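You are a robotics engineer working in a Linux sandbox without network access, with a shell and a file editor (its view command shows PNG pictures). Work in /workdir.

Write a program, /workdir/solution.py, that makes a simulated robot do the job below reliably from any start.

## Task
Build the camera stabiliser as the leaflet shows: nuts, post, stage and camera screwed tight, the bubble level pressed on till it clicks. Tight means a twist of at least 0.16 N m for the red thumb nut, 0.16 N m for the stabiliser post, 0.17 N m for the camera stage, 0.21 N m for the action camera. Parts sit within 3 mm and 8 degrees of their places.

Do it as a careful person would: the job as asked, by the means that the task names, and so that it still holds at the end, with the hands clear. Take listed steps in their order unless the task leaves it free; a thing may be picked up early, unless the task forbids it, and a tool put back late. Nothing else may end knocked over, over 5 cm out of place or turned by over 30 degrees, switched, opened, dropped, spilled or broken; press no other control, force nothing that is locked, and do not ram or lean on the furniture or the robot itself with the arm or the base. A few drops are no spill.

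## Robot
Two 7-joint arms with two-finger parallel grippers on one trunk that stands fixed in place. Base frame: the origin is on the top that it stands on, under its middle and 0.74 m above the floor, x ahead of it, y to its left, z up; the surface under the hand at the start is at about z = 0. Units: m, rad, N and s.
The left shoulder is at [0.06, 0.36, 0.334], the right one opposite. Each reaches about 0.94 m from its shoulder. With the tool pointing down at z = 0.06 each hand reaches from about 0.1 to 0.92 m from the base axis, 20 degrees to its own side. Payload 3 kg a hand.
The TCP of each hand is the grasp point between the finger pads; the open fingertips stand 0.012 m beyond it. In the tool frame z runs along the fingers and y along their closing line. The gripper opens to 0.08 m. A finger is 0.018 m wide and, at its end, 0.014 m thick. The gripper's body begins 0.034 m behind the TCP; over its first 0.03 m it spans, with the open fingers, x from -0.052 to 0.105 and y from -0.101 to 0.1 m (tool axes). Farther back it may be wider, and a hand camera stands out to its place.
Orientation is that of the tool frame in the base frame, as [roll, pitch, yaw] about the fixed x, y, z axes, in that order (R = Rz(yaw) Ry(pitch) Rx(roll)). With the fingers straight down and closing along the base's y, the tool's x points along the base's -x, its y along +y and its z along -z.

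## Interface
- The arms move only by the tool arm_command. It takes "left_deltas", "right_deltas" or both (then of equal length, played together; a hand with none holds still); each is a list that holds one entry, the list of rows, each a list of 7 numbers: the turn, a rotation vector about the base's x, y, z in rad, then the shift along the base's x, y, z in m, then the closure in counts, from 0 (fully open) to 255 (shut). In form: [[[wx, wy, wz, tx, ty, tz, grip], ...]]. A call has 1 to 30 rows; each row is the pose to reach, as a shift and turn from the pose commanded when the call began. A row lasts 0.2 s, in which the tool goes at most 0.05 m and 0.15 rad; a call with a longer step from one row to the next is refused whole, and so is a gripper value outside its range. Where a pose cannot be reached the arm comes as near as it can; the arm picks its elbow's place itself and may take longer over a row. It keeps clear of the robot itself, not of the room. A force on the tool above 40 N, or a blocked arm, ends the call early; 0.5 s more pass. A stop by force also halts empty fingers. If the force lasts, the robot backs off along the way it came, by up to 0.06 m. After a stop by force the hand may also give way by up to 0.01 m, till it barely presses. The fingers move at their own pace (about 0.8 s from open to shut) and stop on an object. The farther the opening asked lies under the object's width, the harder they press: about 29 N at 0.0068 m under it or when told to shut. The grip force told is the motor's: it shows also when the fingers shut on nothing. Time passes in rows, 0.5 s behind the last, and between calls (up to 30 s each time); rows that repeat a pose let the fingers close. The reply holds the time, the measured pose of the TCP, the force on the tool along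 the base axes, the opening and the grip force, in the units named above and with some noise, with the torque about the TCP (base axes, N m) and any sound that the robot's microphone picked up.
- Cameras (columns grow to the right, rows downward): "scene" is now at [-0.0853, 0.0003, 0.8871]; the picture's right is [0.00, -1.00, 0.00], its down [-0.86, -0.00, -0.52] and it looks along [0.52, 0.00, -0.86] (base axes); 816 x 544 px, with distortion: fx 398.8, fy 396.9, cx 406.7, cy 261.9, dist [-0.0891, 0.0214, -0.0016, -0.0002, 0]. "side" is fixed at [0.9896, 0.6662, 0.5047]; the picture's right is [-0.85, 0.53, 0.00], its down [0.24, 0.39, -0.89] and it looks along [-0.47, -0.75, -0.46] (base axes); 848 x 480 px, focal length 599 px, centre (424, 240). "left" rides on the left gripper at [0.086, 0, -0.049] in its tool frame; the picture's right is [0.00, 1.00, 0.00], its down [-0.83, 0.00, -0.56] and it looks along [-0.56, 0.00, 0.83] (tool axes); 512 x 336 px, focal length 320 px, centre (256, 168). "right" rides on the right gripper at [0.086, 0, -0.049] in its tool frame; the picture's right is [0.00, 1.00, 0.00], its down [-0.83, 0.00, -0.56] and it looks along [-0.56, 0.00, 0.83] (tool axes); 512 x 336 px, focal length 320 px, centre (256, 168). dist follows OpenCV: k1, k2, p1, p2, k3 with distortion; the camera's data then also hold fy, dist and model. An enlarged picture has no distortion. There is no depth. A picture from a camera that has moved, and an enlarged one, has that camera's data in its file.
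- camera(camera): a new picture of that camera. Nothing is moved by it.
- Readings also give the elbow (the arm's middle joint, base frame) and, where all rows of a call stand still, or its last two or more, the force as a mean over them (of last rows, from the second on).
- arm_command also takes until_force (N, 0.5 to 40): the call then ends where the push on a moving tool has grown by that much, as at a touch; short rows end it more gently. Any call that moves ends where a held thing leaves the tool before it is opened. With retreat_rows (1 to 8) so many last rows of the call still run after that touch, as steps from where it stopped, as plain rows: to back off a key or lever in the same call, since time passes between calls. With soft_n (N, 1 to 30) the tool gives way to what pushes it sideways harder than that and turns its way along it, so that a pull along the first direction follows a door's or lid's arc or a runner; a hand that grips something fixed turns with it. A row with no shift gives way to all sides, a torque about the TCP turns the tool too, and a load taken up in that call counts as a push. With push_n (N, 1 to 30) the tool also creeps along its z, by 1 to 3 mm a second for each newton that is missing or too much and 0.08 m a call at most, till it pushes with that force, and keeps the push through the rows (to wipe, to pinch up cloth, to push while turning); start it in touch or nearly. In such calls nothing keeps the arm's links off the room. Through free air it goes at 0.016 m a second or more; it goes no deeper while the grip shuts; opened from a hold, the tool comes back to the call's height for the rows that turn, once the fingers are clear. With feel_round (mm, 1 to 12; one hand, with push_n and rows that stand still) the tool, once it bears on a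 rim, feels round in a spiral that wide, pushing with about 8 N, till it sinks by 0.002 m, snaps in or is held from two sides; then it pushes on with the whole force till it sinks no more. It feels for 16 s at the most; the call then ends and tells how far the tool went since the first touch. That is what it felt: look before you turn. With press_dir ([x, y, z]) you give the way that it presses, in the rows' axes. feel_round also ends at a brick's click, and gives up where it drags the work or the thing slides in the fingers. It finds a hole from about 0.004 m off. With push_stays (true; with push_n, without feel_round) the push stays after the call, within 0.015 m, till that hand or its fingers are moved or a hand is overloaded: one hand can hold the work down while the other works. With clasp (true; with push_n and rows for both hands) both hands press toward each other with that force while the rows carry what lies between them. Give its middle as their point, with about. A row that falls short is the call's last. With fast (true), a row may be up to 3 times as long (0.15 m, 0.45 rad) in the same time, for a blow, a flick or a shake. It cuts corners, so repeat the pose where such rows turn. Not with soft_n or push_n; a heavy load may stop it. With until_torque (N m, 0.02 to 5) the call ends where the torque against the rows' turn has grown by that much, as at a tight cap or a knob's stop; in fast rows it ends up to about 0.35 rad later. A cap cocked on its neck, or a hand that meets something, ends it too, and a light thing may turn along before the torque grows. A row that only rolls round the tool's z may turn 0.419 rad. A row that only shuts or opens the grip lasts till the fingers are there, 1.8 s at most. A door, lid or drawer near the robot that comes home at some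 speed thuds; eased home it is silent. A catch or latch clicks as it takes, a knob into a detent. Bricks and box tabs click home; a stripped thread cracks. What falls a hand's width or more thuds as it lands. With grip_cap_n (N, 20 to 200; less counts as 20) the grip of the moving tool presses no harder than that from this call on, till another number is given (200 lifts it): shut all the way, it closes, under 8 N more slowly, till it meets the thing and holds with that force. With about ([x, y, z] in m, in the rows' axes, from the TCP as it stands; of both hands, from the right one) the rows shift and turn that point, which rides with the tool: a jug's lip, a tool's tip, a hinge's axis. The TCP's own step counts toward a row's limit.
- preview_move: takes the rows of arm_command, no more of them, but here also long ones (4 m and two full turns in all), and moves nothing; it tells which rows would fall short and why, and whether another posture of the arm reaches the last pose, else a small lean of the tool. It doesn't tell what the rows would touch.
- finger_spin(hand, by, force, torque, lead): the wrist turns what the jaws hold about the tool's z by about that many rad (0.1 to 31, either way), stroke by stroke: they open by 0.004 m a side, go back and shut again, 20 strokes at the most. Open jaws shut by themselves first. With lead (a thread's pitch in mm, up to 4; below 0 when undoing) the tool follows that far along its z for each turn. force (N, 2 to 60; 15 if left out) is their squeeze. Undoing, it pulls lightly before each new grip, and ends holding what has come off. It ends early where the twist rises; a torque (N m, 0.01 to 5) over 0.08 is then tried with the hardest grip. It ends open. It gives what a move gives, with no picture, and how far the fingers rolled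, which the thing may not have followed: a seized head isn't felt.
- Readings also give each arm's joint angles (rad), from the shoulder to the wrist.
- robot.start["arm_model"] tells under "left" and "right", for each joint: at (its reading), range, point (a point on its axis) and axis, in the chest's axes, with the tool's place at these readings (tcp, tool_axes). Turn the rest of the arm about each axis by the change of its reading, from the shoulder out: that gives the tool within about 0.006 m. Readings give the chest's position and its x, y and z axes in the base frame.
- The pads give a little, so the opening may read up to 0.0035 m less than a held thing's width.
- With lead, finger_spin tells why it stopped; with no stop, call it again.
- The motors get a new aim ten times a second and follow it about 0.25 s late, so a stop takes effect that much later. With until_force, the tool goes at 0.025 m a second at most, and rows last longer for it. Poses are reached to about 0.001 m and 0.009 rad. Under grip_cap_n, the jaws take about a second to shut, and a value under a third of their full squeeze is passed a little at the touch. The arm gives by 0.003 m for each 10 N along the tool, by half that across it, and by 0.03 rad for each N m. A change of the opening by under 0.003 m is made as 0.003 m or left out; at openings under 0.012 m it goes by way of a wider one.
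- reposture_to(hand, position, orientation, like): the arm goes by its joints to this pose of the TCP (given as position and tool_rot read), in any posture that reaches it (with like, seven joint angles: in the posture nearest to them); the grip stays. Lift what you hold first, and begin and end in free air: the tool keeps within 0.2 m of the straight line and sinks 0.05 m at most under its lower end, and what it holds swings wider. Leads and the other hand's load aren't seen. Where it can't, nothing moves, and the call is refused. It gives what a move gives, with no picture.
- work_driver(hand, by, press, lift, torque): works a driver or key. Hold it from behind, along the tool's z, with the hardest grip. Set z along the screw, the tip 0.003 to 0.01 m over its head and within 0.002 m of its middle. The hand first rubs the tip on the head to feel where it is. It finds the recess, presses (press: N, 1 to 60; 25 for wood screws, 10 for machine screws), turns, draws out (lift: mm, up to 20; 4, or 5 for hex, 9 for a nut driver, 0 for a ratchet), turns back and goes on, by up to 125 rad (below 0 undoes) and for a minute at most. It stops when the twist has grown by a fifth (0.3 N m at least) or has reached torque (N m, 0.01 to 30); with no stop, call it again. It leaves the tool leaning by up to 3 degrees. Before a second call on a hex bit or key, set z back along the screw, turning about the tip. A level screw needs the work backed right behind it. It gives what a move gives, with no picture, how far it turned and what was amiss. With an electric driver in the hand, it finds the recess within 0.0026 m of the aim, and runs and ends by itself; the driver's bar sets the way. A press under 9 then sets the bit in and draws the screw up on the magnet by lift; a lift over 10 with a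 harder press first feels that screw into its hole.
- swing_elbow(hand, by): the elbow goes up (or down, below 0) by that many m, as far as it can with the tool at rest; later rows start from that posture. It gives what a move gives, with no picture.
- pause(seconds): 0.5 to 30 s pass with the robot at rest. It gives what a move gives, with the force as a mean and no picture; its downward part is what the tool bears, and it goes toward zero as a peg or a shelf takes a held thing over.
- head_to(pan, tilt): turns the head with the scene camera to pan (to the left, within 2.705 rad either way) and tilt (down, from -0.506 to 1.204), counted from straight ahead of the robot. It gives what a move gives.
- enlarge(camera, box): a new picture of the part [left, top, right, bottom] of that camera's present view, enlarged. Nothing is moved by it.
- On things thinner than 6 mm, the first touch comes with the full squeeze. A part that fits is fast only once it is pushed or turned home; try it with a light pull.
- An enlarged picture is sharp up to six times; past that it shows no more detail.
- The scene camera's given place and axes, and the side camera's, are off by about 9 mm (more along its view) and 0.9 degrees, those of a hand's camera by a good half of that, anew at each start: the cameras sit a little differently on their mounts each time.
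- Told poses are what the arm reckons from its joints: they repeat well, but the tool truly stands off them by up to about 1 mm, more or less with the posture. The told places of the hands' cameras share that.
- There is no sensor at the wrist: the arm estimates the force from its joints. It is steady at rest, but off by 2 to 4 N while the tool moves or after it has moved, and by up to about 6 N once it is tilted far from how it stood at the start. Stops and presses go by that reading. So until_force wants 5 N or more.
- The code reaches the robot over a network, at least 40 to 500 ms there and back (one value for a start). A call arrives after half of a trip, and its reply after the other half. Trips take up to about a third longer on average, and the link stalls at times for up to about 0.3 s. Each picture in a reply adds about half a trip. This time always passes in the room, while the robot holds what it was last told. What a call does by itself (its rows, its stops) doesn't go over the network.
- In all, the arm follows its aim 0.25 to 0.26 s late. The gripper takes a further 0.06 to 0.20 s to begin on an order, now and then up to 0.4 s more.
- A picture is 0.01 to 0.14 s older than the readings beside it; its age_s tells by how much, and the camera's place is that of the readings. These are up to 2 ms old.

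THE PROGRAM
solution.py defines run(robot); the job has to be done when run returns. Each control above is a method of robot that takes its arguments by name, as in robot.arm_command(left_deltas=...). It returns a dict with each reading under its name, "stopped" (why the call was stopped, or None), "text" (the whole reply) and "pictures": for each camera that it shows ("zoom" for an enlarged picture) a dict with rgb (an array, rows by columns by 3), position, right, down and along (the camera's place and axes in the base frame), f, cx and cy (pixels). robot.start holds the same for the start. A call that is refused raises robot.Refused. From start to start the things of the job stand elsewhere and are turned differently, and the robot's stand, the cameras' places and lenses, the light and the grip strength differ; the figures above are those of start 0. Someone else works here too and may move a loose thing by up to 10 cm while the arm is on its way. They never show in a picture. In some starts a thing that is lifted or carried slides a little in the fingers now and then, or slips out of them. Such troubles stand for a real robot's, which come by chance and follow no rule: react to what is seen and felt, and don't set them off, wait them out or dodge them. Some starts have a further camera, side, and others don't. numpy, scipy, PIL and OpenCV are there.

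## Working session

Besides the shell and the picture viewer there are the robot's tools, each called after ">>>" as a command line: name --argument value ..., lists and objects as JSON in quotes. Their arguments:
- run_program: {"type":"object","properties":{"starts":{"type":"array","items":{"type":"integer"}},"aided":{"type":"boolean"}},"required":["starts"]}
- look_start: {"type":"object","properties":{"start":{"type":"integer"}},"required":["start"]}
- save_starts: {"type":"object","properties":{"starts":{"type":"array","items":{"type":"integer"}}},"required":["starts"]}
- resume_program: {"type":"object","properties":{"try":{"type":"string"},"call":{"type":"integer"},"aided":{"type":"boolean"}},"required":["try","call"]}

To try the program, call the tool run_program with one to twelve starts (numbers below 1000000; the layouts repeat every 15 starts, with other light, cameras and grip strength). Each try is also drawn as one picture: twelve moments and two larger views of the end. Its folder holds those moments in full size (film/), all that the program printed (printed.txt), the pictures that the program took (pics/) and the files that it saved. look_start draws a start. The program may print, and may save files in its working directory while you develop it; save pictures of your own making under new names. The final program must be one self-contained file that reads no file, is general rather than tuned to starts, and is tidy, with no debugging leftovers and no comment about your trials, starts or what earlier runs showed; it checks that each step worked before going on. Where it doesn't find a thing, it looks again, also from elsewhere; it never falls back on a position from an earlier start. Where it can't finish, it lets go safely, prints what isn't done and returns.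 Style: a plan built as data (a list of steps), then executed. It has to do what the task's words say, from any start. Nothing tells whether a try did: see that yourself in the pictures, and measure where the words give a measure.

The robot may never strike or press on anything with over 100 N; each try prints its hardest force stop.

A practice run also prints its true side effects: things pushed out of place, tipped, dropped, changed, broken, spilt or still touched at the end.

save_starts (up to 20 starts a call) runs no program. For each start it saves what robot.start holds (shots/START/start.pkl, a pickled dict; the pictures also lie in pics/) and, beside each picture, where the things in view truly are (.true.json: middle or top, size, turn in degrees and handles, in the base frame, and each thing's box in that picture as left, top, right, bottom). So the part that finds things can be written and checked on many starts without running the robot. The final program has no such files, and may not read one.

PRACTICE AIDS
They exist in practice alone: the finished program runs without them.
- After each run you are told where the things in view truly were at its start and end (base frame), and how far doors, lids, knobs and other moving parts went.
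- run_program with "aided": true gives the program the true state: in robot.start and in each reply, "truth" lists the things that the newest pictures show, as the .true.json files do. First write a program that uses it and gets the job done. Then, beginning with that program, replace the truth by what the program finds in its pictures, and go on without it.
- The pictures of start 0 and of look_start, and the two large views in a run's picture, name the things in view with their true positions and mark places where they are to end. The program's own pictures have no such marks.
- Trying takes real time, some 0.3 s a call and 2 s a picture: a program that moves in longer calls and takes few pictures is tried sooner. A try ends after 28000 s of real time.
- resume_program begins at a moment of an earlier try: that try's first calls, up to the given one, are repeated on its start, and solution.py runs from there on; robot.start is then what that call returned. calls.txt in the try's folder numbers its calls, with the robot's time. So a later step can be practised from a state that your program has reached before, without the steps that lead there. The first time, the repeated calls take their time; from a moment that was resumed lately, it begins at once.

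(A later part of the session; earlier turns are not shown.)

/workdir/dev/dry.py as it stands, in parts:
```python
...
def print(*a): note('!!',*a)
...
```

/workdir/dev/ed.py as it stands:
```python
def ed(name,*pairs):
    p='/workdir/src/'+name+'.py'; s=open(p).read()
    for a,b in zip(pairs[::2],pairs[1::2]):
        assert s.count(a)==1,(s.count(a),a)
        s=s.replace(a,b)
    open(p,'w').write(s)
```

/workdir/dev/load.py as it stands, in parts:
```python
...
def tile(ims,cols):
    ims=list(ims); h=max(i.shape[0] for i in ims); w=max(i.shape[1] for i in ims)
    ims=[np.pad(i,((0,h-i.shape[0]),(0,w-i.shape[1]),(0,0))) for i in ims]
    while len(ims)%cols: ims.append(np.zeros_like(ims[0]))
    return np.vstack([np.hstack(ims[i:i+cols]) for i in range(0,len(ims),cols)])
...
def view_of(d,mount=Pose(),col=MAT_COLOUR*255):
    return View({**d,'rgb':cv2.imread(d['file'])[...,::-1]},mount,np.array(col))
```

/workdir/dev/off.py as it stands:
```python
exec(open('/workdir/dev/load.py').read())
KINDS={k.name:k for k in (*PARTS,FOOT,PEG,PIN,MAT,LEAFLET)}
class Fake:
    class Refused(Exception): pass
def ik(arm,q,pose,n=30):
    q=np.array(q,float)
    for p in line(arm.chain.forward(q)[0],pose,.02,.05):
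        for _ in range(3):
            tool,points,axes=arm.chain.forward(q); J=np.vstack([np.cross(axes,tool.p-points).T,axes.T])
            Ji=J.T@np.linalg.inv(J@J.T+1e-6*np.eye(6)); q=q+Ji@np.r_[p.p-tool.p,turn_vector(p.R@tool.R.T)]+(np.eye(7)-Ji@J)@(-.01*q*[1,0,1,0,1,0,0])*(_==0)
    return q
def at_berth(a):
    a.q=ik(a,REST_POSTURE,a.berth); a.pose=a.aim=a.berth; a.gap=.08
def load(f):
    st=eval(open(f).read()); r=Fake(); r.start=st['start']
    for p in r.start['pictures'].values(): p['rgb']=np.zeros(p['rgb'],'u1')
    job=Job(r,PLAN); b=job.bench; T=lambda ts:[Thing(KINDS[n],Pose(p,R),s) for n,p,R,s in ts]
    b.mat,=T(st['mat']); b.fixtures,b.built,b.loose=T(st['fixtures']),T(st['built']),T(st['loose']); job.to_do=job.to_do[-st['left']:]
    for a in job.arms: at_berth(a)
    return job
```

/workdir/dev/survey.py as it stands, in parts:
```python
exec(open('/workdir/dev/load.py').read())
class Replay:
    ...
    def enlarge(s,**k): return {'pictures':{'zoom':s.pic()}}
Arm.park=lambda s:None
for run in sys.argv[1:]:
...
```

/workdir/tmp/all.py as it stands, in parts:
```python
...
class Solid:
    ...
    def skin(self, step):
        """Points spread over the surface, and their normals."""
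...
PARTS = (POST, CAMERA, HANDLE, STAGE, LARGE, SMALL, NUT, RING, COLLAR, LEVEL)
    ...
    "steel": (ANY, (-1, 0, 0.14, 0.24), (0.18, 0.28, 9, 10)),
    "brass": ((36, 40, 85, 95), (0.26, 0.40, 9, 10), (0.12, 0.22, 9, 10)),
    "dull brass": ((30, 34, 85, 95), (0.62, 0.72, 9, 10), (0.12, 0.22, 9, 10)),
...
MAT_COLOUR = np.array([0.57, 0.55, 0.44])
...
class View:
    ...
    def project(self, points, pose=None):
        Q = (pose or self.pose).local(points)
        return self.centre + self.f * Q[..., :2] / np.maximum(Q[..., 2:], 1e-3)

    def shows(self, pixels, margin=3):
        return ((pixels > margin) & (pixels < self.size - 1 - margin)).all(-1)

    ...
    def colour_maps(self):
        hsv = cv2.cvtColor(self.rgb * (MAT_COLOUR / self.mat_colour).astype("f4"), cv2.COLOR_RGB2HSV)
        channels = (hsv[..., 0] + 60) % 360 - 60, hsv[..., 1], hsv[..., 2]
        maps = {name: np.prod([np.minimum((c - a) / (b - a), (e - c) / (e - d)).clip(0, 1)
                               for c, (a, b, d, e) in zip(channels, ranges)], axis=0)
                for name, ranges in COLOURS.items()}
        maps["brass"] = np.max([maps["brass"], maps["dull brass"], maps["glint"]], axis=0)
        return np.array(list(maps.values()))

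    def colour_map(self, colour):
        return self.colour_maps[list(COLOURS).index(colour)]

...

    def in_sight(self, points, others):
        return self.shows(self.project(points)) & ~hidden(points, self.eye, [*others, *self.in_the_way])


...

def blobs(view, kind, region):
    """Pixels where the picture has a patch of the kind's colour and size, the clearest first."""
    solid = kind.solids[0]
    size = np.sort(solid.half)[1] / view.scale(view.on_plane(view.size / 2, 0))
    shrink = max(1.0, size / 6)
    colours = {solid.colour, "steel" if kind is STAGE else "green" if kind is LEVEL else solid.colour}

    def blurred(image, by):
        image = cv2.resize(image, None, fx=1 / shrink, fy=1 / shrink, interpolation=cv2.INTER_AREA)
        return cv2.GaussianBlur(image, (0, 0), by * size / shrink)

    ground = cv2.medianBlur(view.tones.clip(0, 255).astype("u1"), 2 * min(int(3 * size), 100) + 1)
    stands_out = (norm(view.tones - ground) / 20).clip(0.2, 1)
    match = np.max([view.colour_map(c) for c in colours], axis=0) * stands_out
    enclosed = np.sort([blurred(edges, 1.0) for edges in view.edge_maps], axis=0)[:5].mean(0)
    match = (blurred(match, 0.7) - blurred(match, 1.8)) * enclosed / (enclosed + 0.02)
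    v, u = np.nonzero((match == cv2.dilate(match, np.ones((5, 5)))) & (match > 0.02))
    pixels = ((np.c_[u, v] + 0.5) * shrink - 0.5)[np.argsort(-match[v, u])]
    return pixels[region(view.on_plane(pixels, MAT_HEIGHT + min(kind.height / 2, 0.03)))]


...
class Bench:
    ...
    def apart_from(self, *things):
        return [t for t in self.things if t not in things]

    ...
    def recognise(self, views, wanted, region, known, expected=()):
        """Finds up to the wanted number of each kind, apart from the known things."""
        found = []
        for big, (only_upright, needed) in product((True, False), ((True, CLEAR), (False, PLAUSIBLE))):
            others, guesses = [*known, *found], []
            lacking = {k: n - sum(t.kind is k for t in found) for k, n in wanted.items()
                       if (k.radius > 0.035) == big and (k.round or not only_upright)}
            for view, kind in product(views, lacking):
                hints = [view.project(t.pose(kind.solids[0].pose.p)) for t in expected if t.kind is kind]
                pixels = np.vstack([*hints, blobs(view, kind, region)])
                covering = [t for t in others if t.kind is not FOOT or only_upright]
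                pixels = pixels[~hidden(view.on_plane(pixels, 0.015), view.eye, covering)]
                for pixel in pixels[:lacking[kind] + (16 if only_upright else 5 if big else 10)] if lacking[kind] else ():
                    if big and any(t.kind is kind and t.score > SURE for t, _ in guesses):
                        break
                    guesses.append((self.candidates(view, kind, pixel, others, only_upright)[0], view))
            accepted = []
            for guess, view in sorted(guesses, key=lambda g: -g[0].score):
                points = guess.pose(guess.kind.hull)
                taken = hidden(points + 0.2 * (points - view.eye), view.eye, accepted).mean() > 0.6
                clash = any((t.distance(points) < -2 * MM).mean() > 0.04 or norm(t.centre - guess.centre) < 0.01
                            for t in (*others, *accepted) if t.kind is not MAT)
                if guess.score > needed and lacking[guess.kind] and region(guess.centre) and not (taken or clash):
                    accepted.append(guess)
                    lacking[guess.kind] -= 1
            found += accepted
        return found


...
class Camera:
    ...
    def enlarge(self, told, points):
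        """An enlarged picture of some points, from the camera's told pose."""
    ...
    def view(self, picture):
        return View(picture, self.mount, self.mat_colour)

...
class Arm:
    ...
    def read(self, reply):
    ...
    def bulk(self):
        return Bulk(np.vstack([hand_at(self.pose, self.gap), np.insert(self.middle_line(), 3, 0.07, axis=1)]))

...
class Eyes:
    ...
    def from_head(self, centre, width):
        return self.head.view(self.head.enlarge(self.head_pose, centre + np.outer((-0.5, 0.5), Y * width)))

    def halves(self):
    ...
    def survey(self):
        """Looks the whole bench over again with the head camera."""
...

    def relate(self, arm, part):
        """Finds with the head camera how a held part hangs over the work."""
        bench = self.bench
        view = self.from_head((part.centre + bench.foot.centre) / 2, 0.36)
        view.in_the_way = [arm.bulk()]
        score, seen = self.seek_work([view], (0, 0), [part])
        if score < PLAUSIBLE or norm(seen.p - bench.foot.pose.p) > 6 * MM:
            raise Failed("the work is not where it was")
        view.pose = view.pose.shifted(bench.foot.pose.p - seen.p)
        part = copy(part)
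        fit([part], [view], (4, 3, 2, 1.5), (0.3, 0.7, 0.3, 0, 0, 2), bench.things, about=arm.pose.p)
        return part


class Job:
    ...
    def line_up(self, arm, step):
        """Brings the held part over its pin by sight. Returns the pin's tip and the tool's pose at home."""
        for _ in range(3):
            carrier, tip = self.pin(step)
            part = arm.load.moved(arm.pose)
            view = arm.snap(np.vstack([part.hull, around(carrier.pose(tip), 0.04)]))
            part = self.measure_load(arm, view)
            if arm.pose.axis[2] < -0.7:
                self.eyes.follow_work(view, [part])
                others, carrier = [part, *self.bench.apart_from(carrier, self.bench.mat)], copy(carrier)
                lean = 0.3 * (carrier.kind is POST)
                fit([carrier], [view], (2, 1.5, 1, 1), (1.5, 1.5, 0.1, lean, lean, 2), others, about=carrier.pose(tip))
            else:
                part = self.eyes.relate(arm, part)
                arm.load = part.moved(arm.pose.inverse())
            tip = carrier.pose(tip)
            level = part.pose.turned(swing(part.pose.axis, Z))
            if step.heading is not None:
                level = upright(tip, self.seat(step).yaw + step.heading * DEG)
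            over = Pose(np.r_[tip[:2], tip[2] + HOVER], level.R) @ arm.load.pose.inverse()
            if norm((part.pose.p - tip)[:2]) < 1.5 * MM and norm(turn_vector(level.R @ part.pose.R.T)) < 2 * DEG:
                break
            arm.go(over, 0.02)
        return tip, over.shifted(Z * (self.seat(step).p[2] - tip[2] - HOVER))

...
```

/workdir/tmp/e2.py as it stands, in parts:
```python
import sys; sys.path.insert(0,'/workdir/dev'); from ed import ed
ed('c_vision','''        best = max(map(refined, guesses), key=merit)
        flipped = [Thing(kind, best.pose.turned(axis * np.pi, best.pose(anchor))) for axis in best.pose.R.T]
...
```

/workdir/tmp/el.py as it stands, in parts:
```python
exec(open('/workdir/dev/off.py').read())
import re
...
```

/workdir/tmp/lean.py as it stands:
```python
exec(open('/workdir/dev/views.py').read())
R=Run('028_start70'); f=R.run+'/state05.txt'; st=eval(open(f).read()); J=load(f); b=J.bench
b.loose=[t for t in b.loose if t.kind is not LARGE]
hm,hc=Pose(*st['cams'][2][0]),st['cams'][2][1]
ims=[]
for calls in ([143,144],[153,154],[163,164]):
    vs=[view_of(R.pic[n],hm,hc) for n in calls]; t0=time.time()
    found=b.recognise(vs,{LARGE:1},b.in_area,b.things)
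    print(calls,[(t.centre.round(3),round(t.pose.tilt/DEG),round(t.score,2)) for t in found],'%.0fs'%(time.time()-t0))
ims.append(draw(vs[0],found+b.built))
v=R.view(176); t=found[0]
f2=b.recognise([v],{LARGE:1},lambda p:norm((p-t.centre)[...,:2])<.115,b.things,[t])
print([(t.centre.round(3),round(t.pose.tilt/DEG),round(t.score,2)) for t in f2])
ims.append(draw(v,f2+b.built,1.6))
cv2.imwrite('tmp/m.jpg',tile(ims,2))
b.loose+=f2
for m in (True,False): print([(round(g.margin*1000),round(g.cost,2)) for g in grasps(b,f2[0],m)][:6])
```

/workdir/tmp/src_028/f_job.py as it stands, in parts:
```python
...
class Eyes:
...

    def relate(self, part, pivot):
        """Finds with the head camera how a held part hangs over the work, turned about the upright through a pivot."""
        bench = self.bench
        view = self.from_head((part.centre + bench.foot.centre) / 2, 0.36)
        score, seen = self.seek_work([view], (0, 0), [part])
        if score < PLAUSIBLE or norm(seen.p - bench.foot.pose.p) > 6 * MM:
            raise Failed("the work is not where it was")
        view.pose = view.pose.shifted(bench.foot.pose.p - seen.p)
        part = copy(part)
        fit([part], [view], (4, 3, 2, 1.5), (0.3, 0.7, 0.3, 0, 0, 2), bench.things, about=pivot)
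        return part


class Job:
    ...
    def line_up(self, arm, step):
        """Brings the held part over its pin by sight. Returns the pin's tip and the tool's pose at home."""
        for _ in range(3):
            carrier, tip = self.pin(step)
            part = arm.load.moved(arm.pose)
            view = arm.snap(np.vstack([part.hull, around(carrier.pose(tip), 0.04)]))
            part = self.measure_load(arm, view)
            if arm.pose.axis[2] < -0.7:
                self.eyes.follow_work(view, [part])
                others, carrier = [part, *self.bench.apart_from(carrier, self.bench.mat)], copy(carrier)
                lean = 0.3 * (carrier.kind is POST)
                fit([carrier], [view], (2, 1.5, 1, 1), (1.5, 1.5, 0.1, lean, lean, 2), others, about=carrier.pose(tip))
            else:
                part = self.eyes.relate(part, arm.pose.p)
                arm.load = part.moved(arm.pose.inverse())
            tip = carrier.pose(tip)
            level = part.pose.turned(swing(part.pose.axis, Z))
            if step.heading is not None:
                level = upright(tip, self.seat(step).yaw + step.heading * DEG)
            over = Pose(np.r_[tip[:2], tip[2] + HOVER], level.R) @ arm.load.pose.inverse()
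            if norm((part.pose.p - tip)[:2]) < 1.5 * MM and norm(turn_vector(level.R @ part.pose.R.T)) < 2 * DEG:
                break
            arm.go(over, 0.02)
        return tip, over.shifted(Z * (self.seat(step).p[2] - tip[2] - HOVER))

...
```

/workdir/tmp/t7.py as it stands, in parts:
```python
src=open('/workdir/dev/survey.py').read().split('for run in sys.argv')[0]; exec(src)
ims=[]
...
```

View /workdir/tmp/m.jpg

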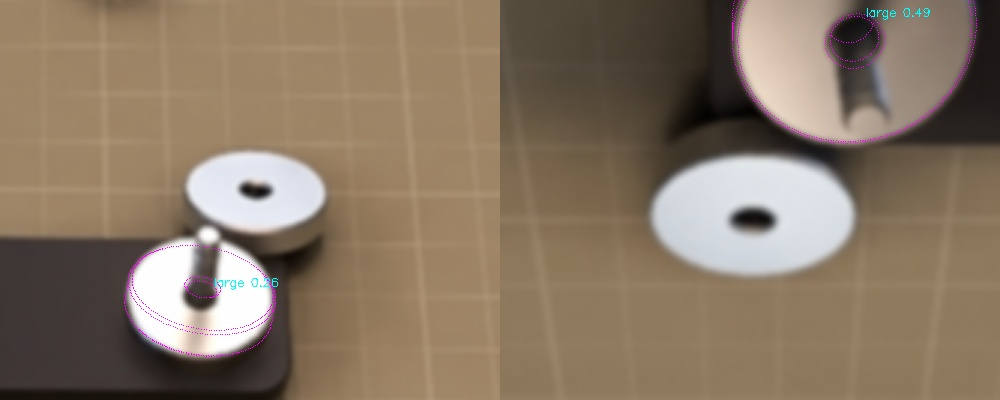

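```bash
cd /workdir && cat > tmp/lean3.py <<'E'
exec(open('/workdir/tmp/lean.py').read().split('ims=[]')[0])
true=np.array([.538,-.091,.024]); ims=[]
for v in (view_of(R.pic[163],hm,hc),R.view(176)):
    hsv=cv2.cvtColor(v.rgb*(MAT_COLOUR/v.mat_colour).astype('f4'),cv2.COLOR_RGB2HSV)
    u=v.project(true).astype(int); print(v.mat_colour,[hsv[u[1]+dy,u[0]+dx].round(2) for dx,dy in((-12,-3),(12,-3),(0,-9),(-15,6))])
    ims.append(cv2.cvtColor((v.colour_map('steel')*255).astype('u1'),cv2.COLOR_GRAY2BGR))
cv2.imwrite('tmp/m.jpg',tile(ims,2))
E
python tmp/lean3.py
```

```text
[157.327 131.001 101.055] [array([200.15,   0.21,   1.06], dtype=float32), array([201.49,   0.22,   1.04], dtype=float32), array([200.95,   0.21,   1.04], dtype=float32), array([194.24,   0.13,   0.46], dtype=float32)]
[127.861 107.475  82.877] [array([198.29,   0.2 ,   1.22], dtype=float32), array([197.61,   0.2 ,   1.24], dtype=float32), array([197.45,   0.2 ,   1.24], dtype=float32), array([198.56,   0.2 ,   1.2 ], dtype=float32)]
```

View /workdir/tmp/m.jpg

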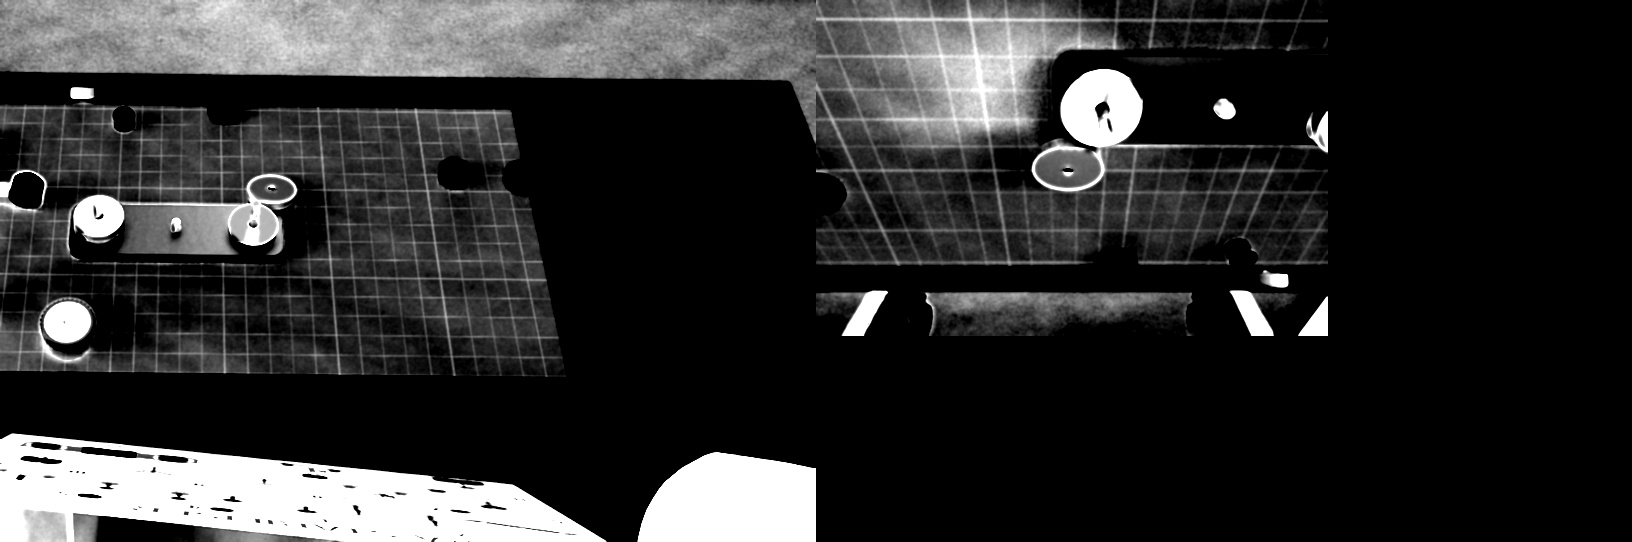

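```bash
cd /workdir && python - <<'E'
import sys; sys.path.insert(0,'/workdir/dev')
from ed import ed
ed('c_vision',
'''    "brass": ((36''','''    "sheen": ((160, 180, 240, 260), (-1, 0, 0.30, 0.40), (0.55, 0.75, 9, 10)),
    "brass": ((36''',
'''        maps["brass"] = np.max(''','''        maps["steel"] = np.maximum(maps["steel"], maps["sheen"])
        maps["brass"] = np.max(''',
'''    def in_sight(self, points, others):
''','''    def apart_from(self, things):
        """A map that is 0 where these things cover the picture, and 1 elsewhere."""
        free = np.ones(self.size[::-1], "u1")
        for thing in things:
            for solid in thing.kind.solids:
                pixels = self.project(thing.pose(solid.skin(solid.radius / 4)[0]))
                if self.shows(pixels).any():
                    cv2.fillConvexPoly(free, cv2.convexHull(pixels.clip(-9999, 9999).astype("i4")), 0)
        return free

    def in_sight(self, points, others):
''',
'''def blobs(view, kind, region):
    """Pixels where the picture has a patch of the kind's colour and size, the clearest first."""''',
'''def blobs(view, kind, region, known):
    """Pixels where the picture has a new patch of the kind's colour and size, the clearest first."""''',
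'''for c in colours], axis=0) * stands_out
''','''for c in colours], axis=0) * stands_out
    match *= view.apart_from(thing for thing in known if thing.kind in PARTS)
''',
'blobs(view, kind, region)])','blobs(view, kind, region, others)])',
'view.eye, covering)]','view.eye, covering + view.in_the_way)]')
ed('f_job',
'''        return self.head.view(self.head.enlarge(self.head_pose, centre + np.outer((-0.5, 0.5), Y * width)))
''','''        view = self.head.view(self.head.enlarge(self.head_pose, centre + np.outer((-0.5, 0.5), Y * width)))
        view.in_the_way = [arm.bulk() for arm in self.arms]
        return view
''',
'''    def relate(self, arm, part):
        """Finds with the head camera how a held part hangs over the work."""
''','''    def relate(self, part, pivot):
        """Finds with the head camera how a held part hangs over the work, turned about the upright through a pivot."""
''','''        view.in_the_way = [arm.bulk()]
''','','bench.things, about=arm.pose.p)','bench.things, about=pivot)','self.eyes.relate(arm, part)','self.eyes.relate(part, arm.pose.p)')
s=open('/workdir/dev/survey.py').read()
s=s.replace("exec(open('/workdir/dev/load.py').read())","exec(open('/workdir/dev/off.py').read())").replace("Arm.park=lambda s:None","Arm.park=at_berth")
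open('/workdir/dev/survey.py','w').write(s)
s=open('/workdir/tmp/lean.py').read()
s=s.replace("; t0=time.time()","; t0=time.time()\n    for v in vs: v.in_the_way=[a.bulk() for a in J.arms]")
open('/workdir/tmp/lean.py','w').write(s)
E
python tmp/lean.py; grep -n "blobs(" dev/*.py tmp/*.py | grep -v all.py | head
```

```text
[143, 144] [(array([ 0.538, -0.091,  0.024]), 21, np.float64(0.56))] 4s
[153, 154] [(array([ 0.538, -0.091,  0.024]), 21, np.float64(0.56))] 4s
[163, 164] [(array([ 0.538, -0.091,  0.024]), 21, np.float64(0.57))] 4s
[(array([ 0.538, -0.091,  0.024]), 20, np.float64(0.47))]
[(10, np.float64(0.92)), (10, np.float64(0.92)), (10, np.float64(0.92)), (10, np.float64(0.92)), (4, np.float64(1.13)), (4, np.float64(1.13))]
[(4, np.float64(0.79)), (4, np.float64(0.79)), (10, np.float64(0.8)), (10, np.float64(0.8)), (10, np.float64(0.8)), (10, np.float64(0.86))]
dev/q1.py:9:    px=blobs(v,COLLAR,lambda p:norm((p-place)[...,:2])<.115)
tmp/lean2.py:4:    px=blobs(v,LARGE,b.in_area); print(v.project(true).round(), [(i,p.round()) for i,p in enumerate(px) if norm(p-v.project(true))<40], len(px))
tmp/x.py:4:px=blobs(v,SMALL,B.in_area); print(px[:14].round(), len(px))
```

View /workdir/tmp/m.jpg

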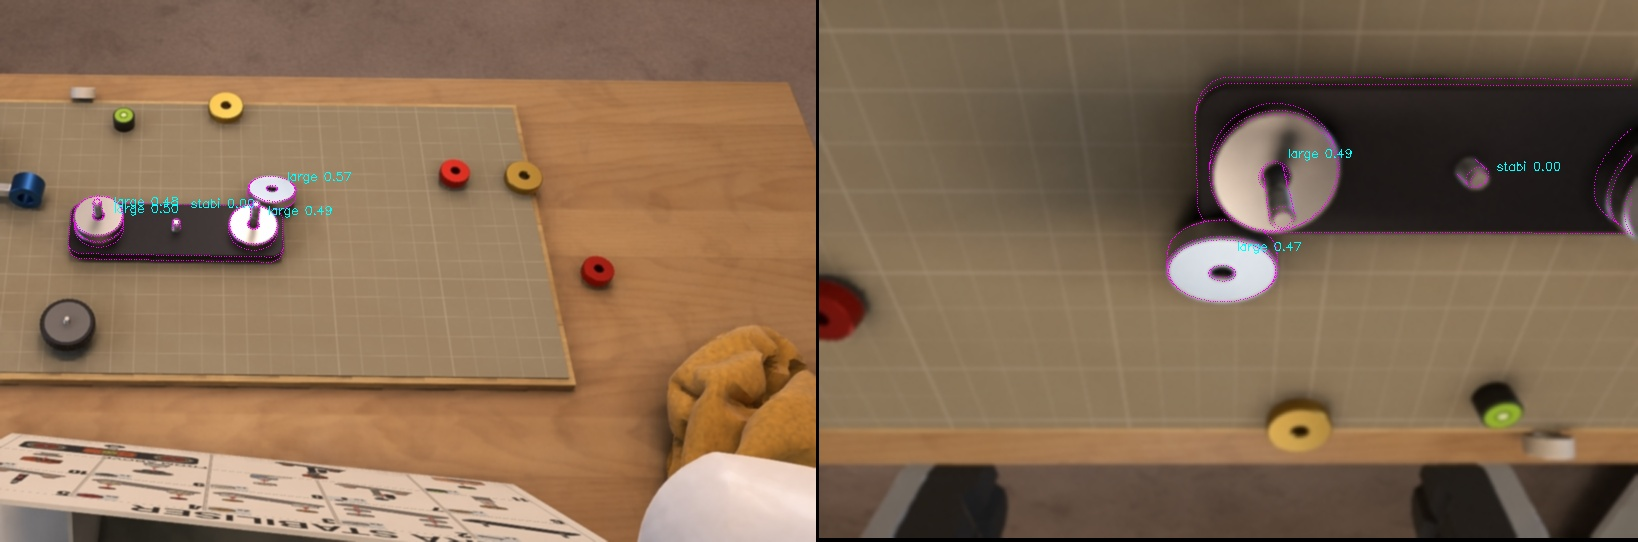

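```bash
cd /workdir && wc -l src/*.py && cat src/a_geometry.py src/b_parts.py
```

```text
   226 src/a_geometry.py
   168 src/b_parts.py
   476 src/c_vision.py
   338 src/d_arm.py
   108 src/e_grasps.py
   868 src/f_job.py
  2184 total
"""Builds the camera stabiliser from the loose parts on the bench.

The head camera finds the parts, the hand cameras measure them against edge models, and every
move is first played through on a model of the arm and the bench. PLAN lists the steps.
Lengths are in metres, except in the drawings of the parts, which are in millimetres.
"""
from collections import Counter
from contextlib import contextmanager, suppress
from copy import copy
from dataclasses import dataclass
from functools import cached_property, lru_cache
from itertools import islice, product, takewhile

import cv2
import numpy as np
from scipy.spatial.transform import Rotation

MM = 0.001
DEG = np.pi / 180
X, Y, Z = np.eye(3)


class Failed(Exception):
    """A step did not work."""


class OutOfReach(Failed):
    """An arm has no free way to where it should go."""


class Slipped(Failed):
    """A held part has left the fingers."""

    def __init__(self, part):
        super().__init__(f"the {part.kind.name} slipped out of the fingers")
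        self.part = part


# ---------------------------------------------------------------------------- geometry

def norm(v):
    return np.sqrt((v * v).sum(-1))


def unit(v):
    return v / np.maximum(norm(v), 1e-12)[..., None]


def turn(vector):
    return cv2.Rodrigues(np.asarray(vector, float))[0]


def turn_vector(R):
    return Rotation.from_matrix(R).as_rotvec()


def angle_between(a, b):
    return np.arccos(np.clip(a @ b, -1, 1))


def wrapped(angle, period=2 * np.pi):
    return (angle + period / 2) % period - period / 2


def swing(a, b):
    """The shortest turn that takes direction a to direction b, as a vector."""
    axis = np.cross(a, b)
    return angle_between(a, b) * (unit(axis) if norm(axis) > 1e-9 else X)


class Pose:
    def __init__(self, p=(0, 0, 0), R=np.eye(3)):
        self.p, self.R = np.array(p, float), np.array(R, float)

    def __call__(self, points):
        return np.asarray(points) @ self.R.T + self.p

    def __matmul__(self, other):
        return Pose(self(other.p), self.R @ other.R)

    def local(self, points):
        return (points - self.p) @ self.R

    def inverse(self):
        return Pose(-self.p @ self.R, self.R.T)

    def shifted(self, by):
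        return Pose(self.p + by, self.R)

    def turned(self, vector, about=None):
        about = self.p if about is None else about
        R = turn(vector)
        return Pose(about + R @ (self.p - about), R @ self.R)

    @property
    def axis(self):
        return self.R[:, 2]

    @property
    def yaw(self):
        return np.arctan2(self.R[1, 0], self.R[0, 0])

    @property
    def tilt(self):
        return angle_between(self.axis, Z)


def upright(p, yaw=0.0):
    return Pose(p, turn(Z * yaw))


class Solid:
    """A prism along z with rounded corners, and perhaps a bore and chamfers."""

    def __init__(self, colour, half, z, corner=0.3, bore=0, chamfer=0, at=(0, 0, 0), R=np.eye(3),
                 rims=(True, True), keep_off=0):
        self.colour, self.rims, self.keep_off = colour, rims, keep_off * MM
        self.half = np.array([*half, (z[1] - z[0]) / 2]) * MM
        self.corner, self.bore, self.chamfer = corner * MM, bore * MM, chamfer * MM
        self.pose = Pose(np.array(at) * MM, R) @ Pose(Z * (z[0] + z[1]) / 2 * MM)
        self.radius = np.hypot(norm(self.half[:2] - self.corner) + self.corner, self.half[2])

    def distance(self, points):
        Q = np.abs(self.pose.local(points))
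        u, v = Q[..., 0] - self.half[0] + self.corner, Q[..., 1] - self.half[1] + self.corner
        side = np.hypot(np.maximum(u, 0), np.maximum(v, 0)) + np.minimum(np.maximum(u, v), 0) - self.corner
        if self.bore:
            side = np.maximum(side, self.bore - np.hypot(Q[..., 0], Q[..., 1]))
        end = Q[..., 2] - self.half[2]
        plain = np.hypot(np.maximum(side, 0), np.maximum(end, 0)) + np.minimum(np.maximum(side, end), 0)
        return np.maximum(plain, (side + end + self.chamfer) * 0.707)

    def blocks(self, points, eye):
        """Which points this solid hides from the eye."""
        start = self.pose.local(points)
        ray = self.pose.local(eye) - start + 1e-12
        a, b = (-self.half - start) / ray, (self.half - start) / ray
        near, far = np.maximum(np.minimum(a, b).max(1), 0), np.minimum(np.maximum(a, b).min(1), 1)
        hit = far > near
        if hit.any():
            t = near[hit, None] + (far - near)[hit, None] * np.linspace(0.02, 0.98, 12)
            samples = points[hit, None] + t[..., None] * (eye - points[hit])[:, None]
            hit[hit] = (self.distance(samples) < -0.1 * MM).any(1)
        return hit

    def ring(self, core, radius, z, step):
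        """Points and tangents round a rectangle grown by a radius."""
        angles = np.concatenate([(k + np.linspace(0, 1, 16)) * np.pi / 2 for k in range(5)])
        signs = np.repeat([(1, 1), (-1, 1), (-1, -1), (1, -1), (1, 1)], 16, axis=0)
        line = (signs * core + radius * np.c_[np.cos(angles), np.sin(angles)])[:65]
        along = np.r_[0, np.cumsum(norm(np.diff(line, axis=0)))]
        count = max(8, int(along[-1] / step))
        t = (np.arange(count) + 0.5) / count * along[-1]
        here, ahead = (np.c_[np.interp(s, along, line[:, 0]), np.interp(s, along, line[:, 1]), z + 0 * t]
                       for s in (t - 1e-5, t + 1e-5))
        return here, unit(ahead - here)

    def creases(self, step):
        core, c = self.half[:2] - self.corner, self.chamfer
        for sign, shown in zip((-1, 1), self.rims):
            for inset, drop in {(c, 0), (0, c)} if shown else ():
                z = sign * (self.half[2] - drop)
                yield self.ring(core, self.corner - inset, z, step)
                if self.bore:
                    yield self.ring(np.zeros(2), self.bore + inset, z, step)

    def grazed(self, eye, axis, length, step):
        """The lines along one axis where sight from the eye grazes the rounded corners."""
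        i, j = (axis + 1) % 3, (axis + 2) % 3
        count = max(2, int(2 * length / step))
        core = self.half - self.corner
        for a, b in product((1, -1), repeat=2):
            centre = np.array([a * core[i], b * core[j]])
            away = eye[[i, j]] - centre
            for sign in (1, -1):
                angle = np.arctan2(away[1], away[0]) + sign * np.arccos(min(1, self.corner / norm(away)))
                out = np.array([np.cos(angle), np.sin(angle)])
                if min(out * (a, b)) >= 0:
                    points = np.zeros((count, 3))
                    points[:, axis] = ((np.arange(count) + 0.5) / count * 2 - 1) * length
                    points[:, [i, j]] = centre + self.corner * out
                    yield points, np.tile(np.eye(3)[axis], (count, 1))

    def silhouettes(self, eye, step):
        return self.grazed(eye, 2, self.half[2] - self.chamfer, step)

    @lru_cache(maxsize=None)
    def fixed_lines(self, step):
        return list(self.creases(step))

    def lines(self, eye, step):
        """Points and tangents of all edges that may show from the eye."""
        found = [*self.fixed_lines(step), *self.silhouettes(self.pose.local(eye), step)]
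        return [(self.pose(points), tangents @ self.pose.R.T) for points, tangents in found]

    @lru_cache(maxsize=None)
    def skin(self, step):
        """Points spread over the surface, and their normals."""
        axes = [np.linspace(-h, h, int(2 * h / step) + 3) for h in self.half]
        points = np.array(list(product(*axes)))
        points = self.pose(points[(np.abs(points) > self.half - 1e-9).any(1)] * 1.01)
        for _ in range(3):
            depth = self.distance(points)
            normals = unit(np.column_stack([self.distance(points + 1e-6 * e) - depth for e in np.eye(3)]))
            points = points - depth[:, None] * normals
        return points, normals


class Pillow(Solid):
    """A box that is rounded on all its edges."""

    def distance(self, points):
        Q = np.abs(self.pose.local(points)) - self.half + self.corner
        return norm(np.maximum(Q, 0)) + np.minimum(Q.max(-1), 0) - self.corner

    def creases(self, step):
        return ()

    def silhouettes(self, eye, step):
        return [line for k in range(3) for line in self.grazed(eye, k, self.half[k] - self.corner, step)]


def tube(colour, radius, z, **details):
    return Solid(colour, (radius, radius), z, corner=radius, **details)


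# ---------------------------------------------------------------------------- the things

@dataclass(eq=False)
class Grip:
    """Where a part can be pinched, in its own frame. Round parts need no closing axis."""
    at: tuple
    width: float
    axis: np.ndarray = None
    tilt: tuple = (0, 1)      # tilts of the tool against the part's axis at which it can be mounted
    floor: float = 1.2        # how far over the part's base the fingertips stay


@dataclass(eq=False)
class Kind:
    """A sort of thing. It is spotted by the colour of its first solid."""
    name: str
    solids: list
    rests: tuple = (Z,)       # its directions that can point up where it lies
    grips: tuple = ()
    count: int = 1
    round: bool = True
    reversible: bool = False
    ready: tuple = (Z,)       # those rests from which it can be taken and mounted
    steady: float = 30        # degrees from which it falls back onto its base
    droop: float = 0          # degrees by which its weight tips it on its pin

    def __post_init__(self):
        self.hull = np.vstack([s.skin(max(s.radius / 4, 3 * MM))[0] for s in self.solids])
        self.centre = (self.hull.min(0) + self.hull.max(0)) / 2
        self.radius = norm(self.hull - self.centre).max()
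        self.height = self.hull[:, 2].max()
        self.hanging = Pose().turned(X * self.droop * DEG, self.solids[0].pose.p)


def washer(name, colour, radius, height, bore, chamfer, count, rests=(Z,)):
    return Kind(name, [tube(colour, radius, (0, height), bore=bore, chamfer=chamfer)], rests,
                [Grip((0, 0, height / 2), 2 * radius)], count, reversible=True, ready=(Z, -Z))


TOP, BOTTOM, NEITHER = (False, True), (True, False), (False, False)
FACING_FRONT = turn(X * 90 * DEG)

LARGE = washer("large counterweight", "steel", 23, 10, 4.6, 1, 4, (Z, X))
SMALL = washer("small counterweight", "brass", 18, 9, 4.6, 1, 2, (Z, X))
RING = washer("bearing ring", "brass", 15, 8, 7.5, 0.5, 1, (Z, X))
COLLAR = washer("top collar", "steel", 13, 11, 7.5, 0.5, 1, (Z, X))
NUT = Kind("red thumb nut", [
    tube("red", 14, (4, 14), bore=4.25, chamfer=0.6),
    tube("red", 9, (0, 4.6), bore=4.25, chamfer=0.5, rims=BOTTOM),
], (Z, X, -Z), [Grip((0, 0, 9), 28, floor=3.5)], count=2)
LEVEL = Kind("bubble level", [
    tube("dark", 11, (0, 14), chamfer=1),
    tube("green", 9, (13, 14.3), rims=TOP),
], (Z, X, -Z), [Grip((0, 0, 7), 22, floor=3)])
STAGE = Kind("camera stage", [
    tube("dark", 24, (12, 22), chamfer=1),
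    tube("dark", 13.75, (0, 12.5), rims=BOTTOM),
    tube("steel", 20, (21, 22.3), rims=TOP),
    tube("steel", 3.1, (22, 28), chamfer=0.8),
], (Z, X, unit(X - 0.85 * Z), unit(X + 0.85 * Z), unit(0.3 * X - Z)), [Grip((0, 0, 17), 48)], steady=25)
POST = Kind("stabiliser post", [
    tube("dark", 10.25, (13.5, 109.5), rims=NEITHER),
    tube("steel", 11, (0, 14)),
    tube("steel", 11, (109, 116), chamfer=0.5),
    tube("steel", 7, (115, 155.5), chamfer=1.75, rims=TOP),
    tube("steel", 3.9, (154, 165), chamfer=1, rims=TOP),
], (Z, X), [Grip((0, 0, 146), 14), Grip((0, 0, 85), 20.5, tilt=None)], steady=3)
CAMERA = Kind("action camera", [
    Pillow("orange", (30, 17), (0, 44), corner=5.25),
    tube("steel", 3.9, (43, 50.5), chamfer=0.6, rims=TOP),
    Solid("dark", (24, 15), (0, 1.4), at=(0, 17.4, 22), R=FACING_FRONT, rims=BOTTOM),
    tube("dark", 12.3, (0, 7), at=(12.1, -17, 25.6), R=FACING_FRONT),
    Solid("dark", (9, 7), (-1, 0.2), at=(-15, -17, 26.8), R=FACING_FRONT, rims=TOP),
    tube("dark", 3.3, (-0.2, 1), rims=BOTTOM),
    tube("red", 4, (43, 45), at=(-20, 0, 0), rims=TOP, keep_off=4),
], (Z, *(unit(Y + slope * X) for slope in (0.25, 0.5, 0.8)), -Y, X, -X, unit(0.48 * Y - Z), unit(-0.48 * Y - Z)),
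    [Grip((0, 0, 30), 60, X), Grip((-14, 0, 24), 34.5, Y, None), Grip((14, -3.3, 25), 41.5, Y, None),
     Grip((16, 0, 22), 44, Z, None)],
    round=False, steady=11)
HANDLE = Kind("gimbal handle", [
    tube("blue", 16, (0, 20), bore=7.5, chamfer=0.6),
    Solid("steel", (4, 20.5), (8, 16), at=(0, -35.5, 0)),
    tube("steel", 4.25, (-3, 16.5), at=(0, -56, 0), rims=TOP),
    tube("dark", 12.25, (-60, -2), chamfer=3.25, at=(0, -56, 0)),
], (Z, X, -X, unit(Y - Z)), [Grip((0, 0, 13), 32), Grip((0, -56, -25), 24.5, Y, (55, 96)),
                             Grip((0, -33, 12), 9.5, Z, None)], round=False, ready=(X, -X), steady=15, droop=3.5)
STUD_SPACING = 72
FOOT = Kind("stabiliser foot", [
    Solid("dark", (100, 29), (2.4, 11.1), corner=12.5),
    Solid("dark", (85, 20), (0, 4), corner=6, rims=NEITHER),
    tube("steel", 3.9, (11, 23.5), chamfer=1.2, rims=TOP),
    *[solid for x in (-STUD_SPACING, STUD_SPACING) for solid in (
        tube("dark", 3.7, (11, 36), at=(x, 0, 0), rims=NEITHER),
        tube("steel", 3.9, (35, 53.8), chamfer=1.2, at=(x, 0, 0), rims=TOP))],
], round=False)
PEG = Kind("wooden peg", [tube("wood", 14, (0, 62)), tube("wood", 7, (61, 78), chamfer=1, rims=TOP)])
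PIN = Kind("pin that the post stood on", [tube("steel", 4, (0, 12))])
MAT = Kind("mat", [
    Solid("mat", (345, 155), (10, 12), rims=TOP),
    Solid("wood", (350, 160), (0, 11)),
], round=False)
LEAFLET = Kind("leaflet", [
    Solid("paper", (210, 152), (-3, 0), at=(0, 76, 133), R=turn(X * 60 * DEG), rims=TOP),
], round=False)
FINGER = Kind("finger", [
    Solid("dark", (9.7, 8), (-8, 12.7), at=(0, 7.5, 0)),
    Solid("dark", (11, 13), (-34, -8), at=(0, 12.5, 0)),
], round=False)
PARTS = (POST, CAMERA, HANDLE, STAGE, LARGE, SMALL, NUT, RING, COLLAR, LEVEL)
MAT_HEIGHT = 12 * MM


class Thing:
    def __init__(self, kind, pose, score=0.0):
        self.kind, self.pose, self.score = kind, pose, score

    @property
    def centre(self):
        return self.pose(self.kind.centre)

    @property
    def hull(self):
        return self.pose(self.kind.hull)

    @property
    def top(self):
        return self.pose.p[2] + (self.kind.hull @ self.pose.R[2]).max()

    def moved(self, motion):
        return Thing(self.kind, motion @ self.pose, self.score)

    def distance(self, points):
        points = self.pose.local(points)
        return np.min([s.distance(points) - s.keep_off for s in self.kind.solids], axis=0)

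    def blocks(self, points, eye):
        middle = points.mean(0)
        sight, off = eye - middle, self.centre - middle
        miss = norm(off - sight * np.clip(off @ sight / (sight @ sight), 0, 1))
        if miss > self.kind.radius + norm(points - middle).max():
            return np.zeros(len(points), bool)
        points, eye = self.pose.local(points), self.pose.local(eye)
        return np.any([s.blocks(points, eye) for s in self.kind.solids], axis=0)

    def outline(self, eye, step):
        """Points and tangents of the edges that the thing itself leaves in sight."""
        lines = [line for s in self.kind.solids for line in s.lines(self.pose.local(eye), step)]
        points, tangents = self.pose(np.vstack([p for p, _ in lines])), np.vstack([t for _, t in lines])
        seen = ~self.blocks(points, eye)
        return points[seen], tangents[seen] @ self.pose.R.T

    def face(self, eye):
        """Points on the surface that is turned to the eye, and the index of their colour."""
        points, colours = [], []
        for solid in self.kind.solids:
            skin, normals = solid.skin(max(self.kind.radius / 6, 3 * MM))
            facing = (normals * unit(self.pose.local(eye) - skin)).sum(1) > 0.3
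            points.append(self.pose(skin[facing] - normals[facing] * 0.05 * MM))
            colours += [list(COLOURS).index(solid.colour)] * facing.sum()
        points = np.vstack(points)
        seen = ~self.blocks(points, eye)
        return points[seen], np.array(colours, int)[seen]


def hidden(points, eye, things):
    return np.any([np.zeros(len(points), bool)] + [t.blocks(points, eye) for t in things if len(points)], axis=0)
```

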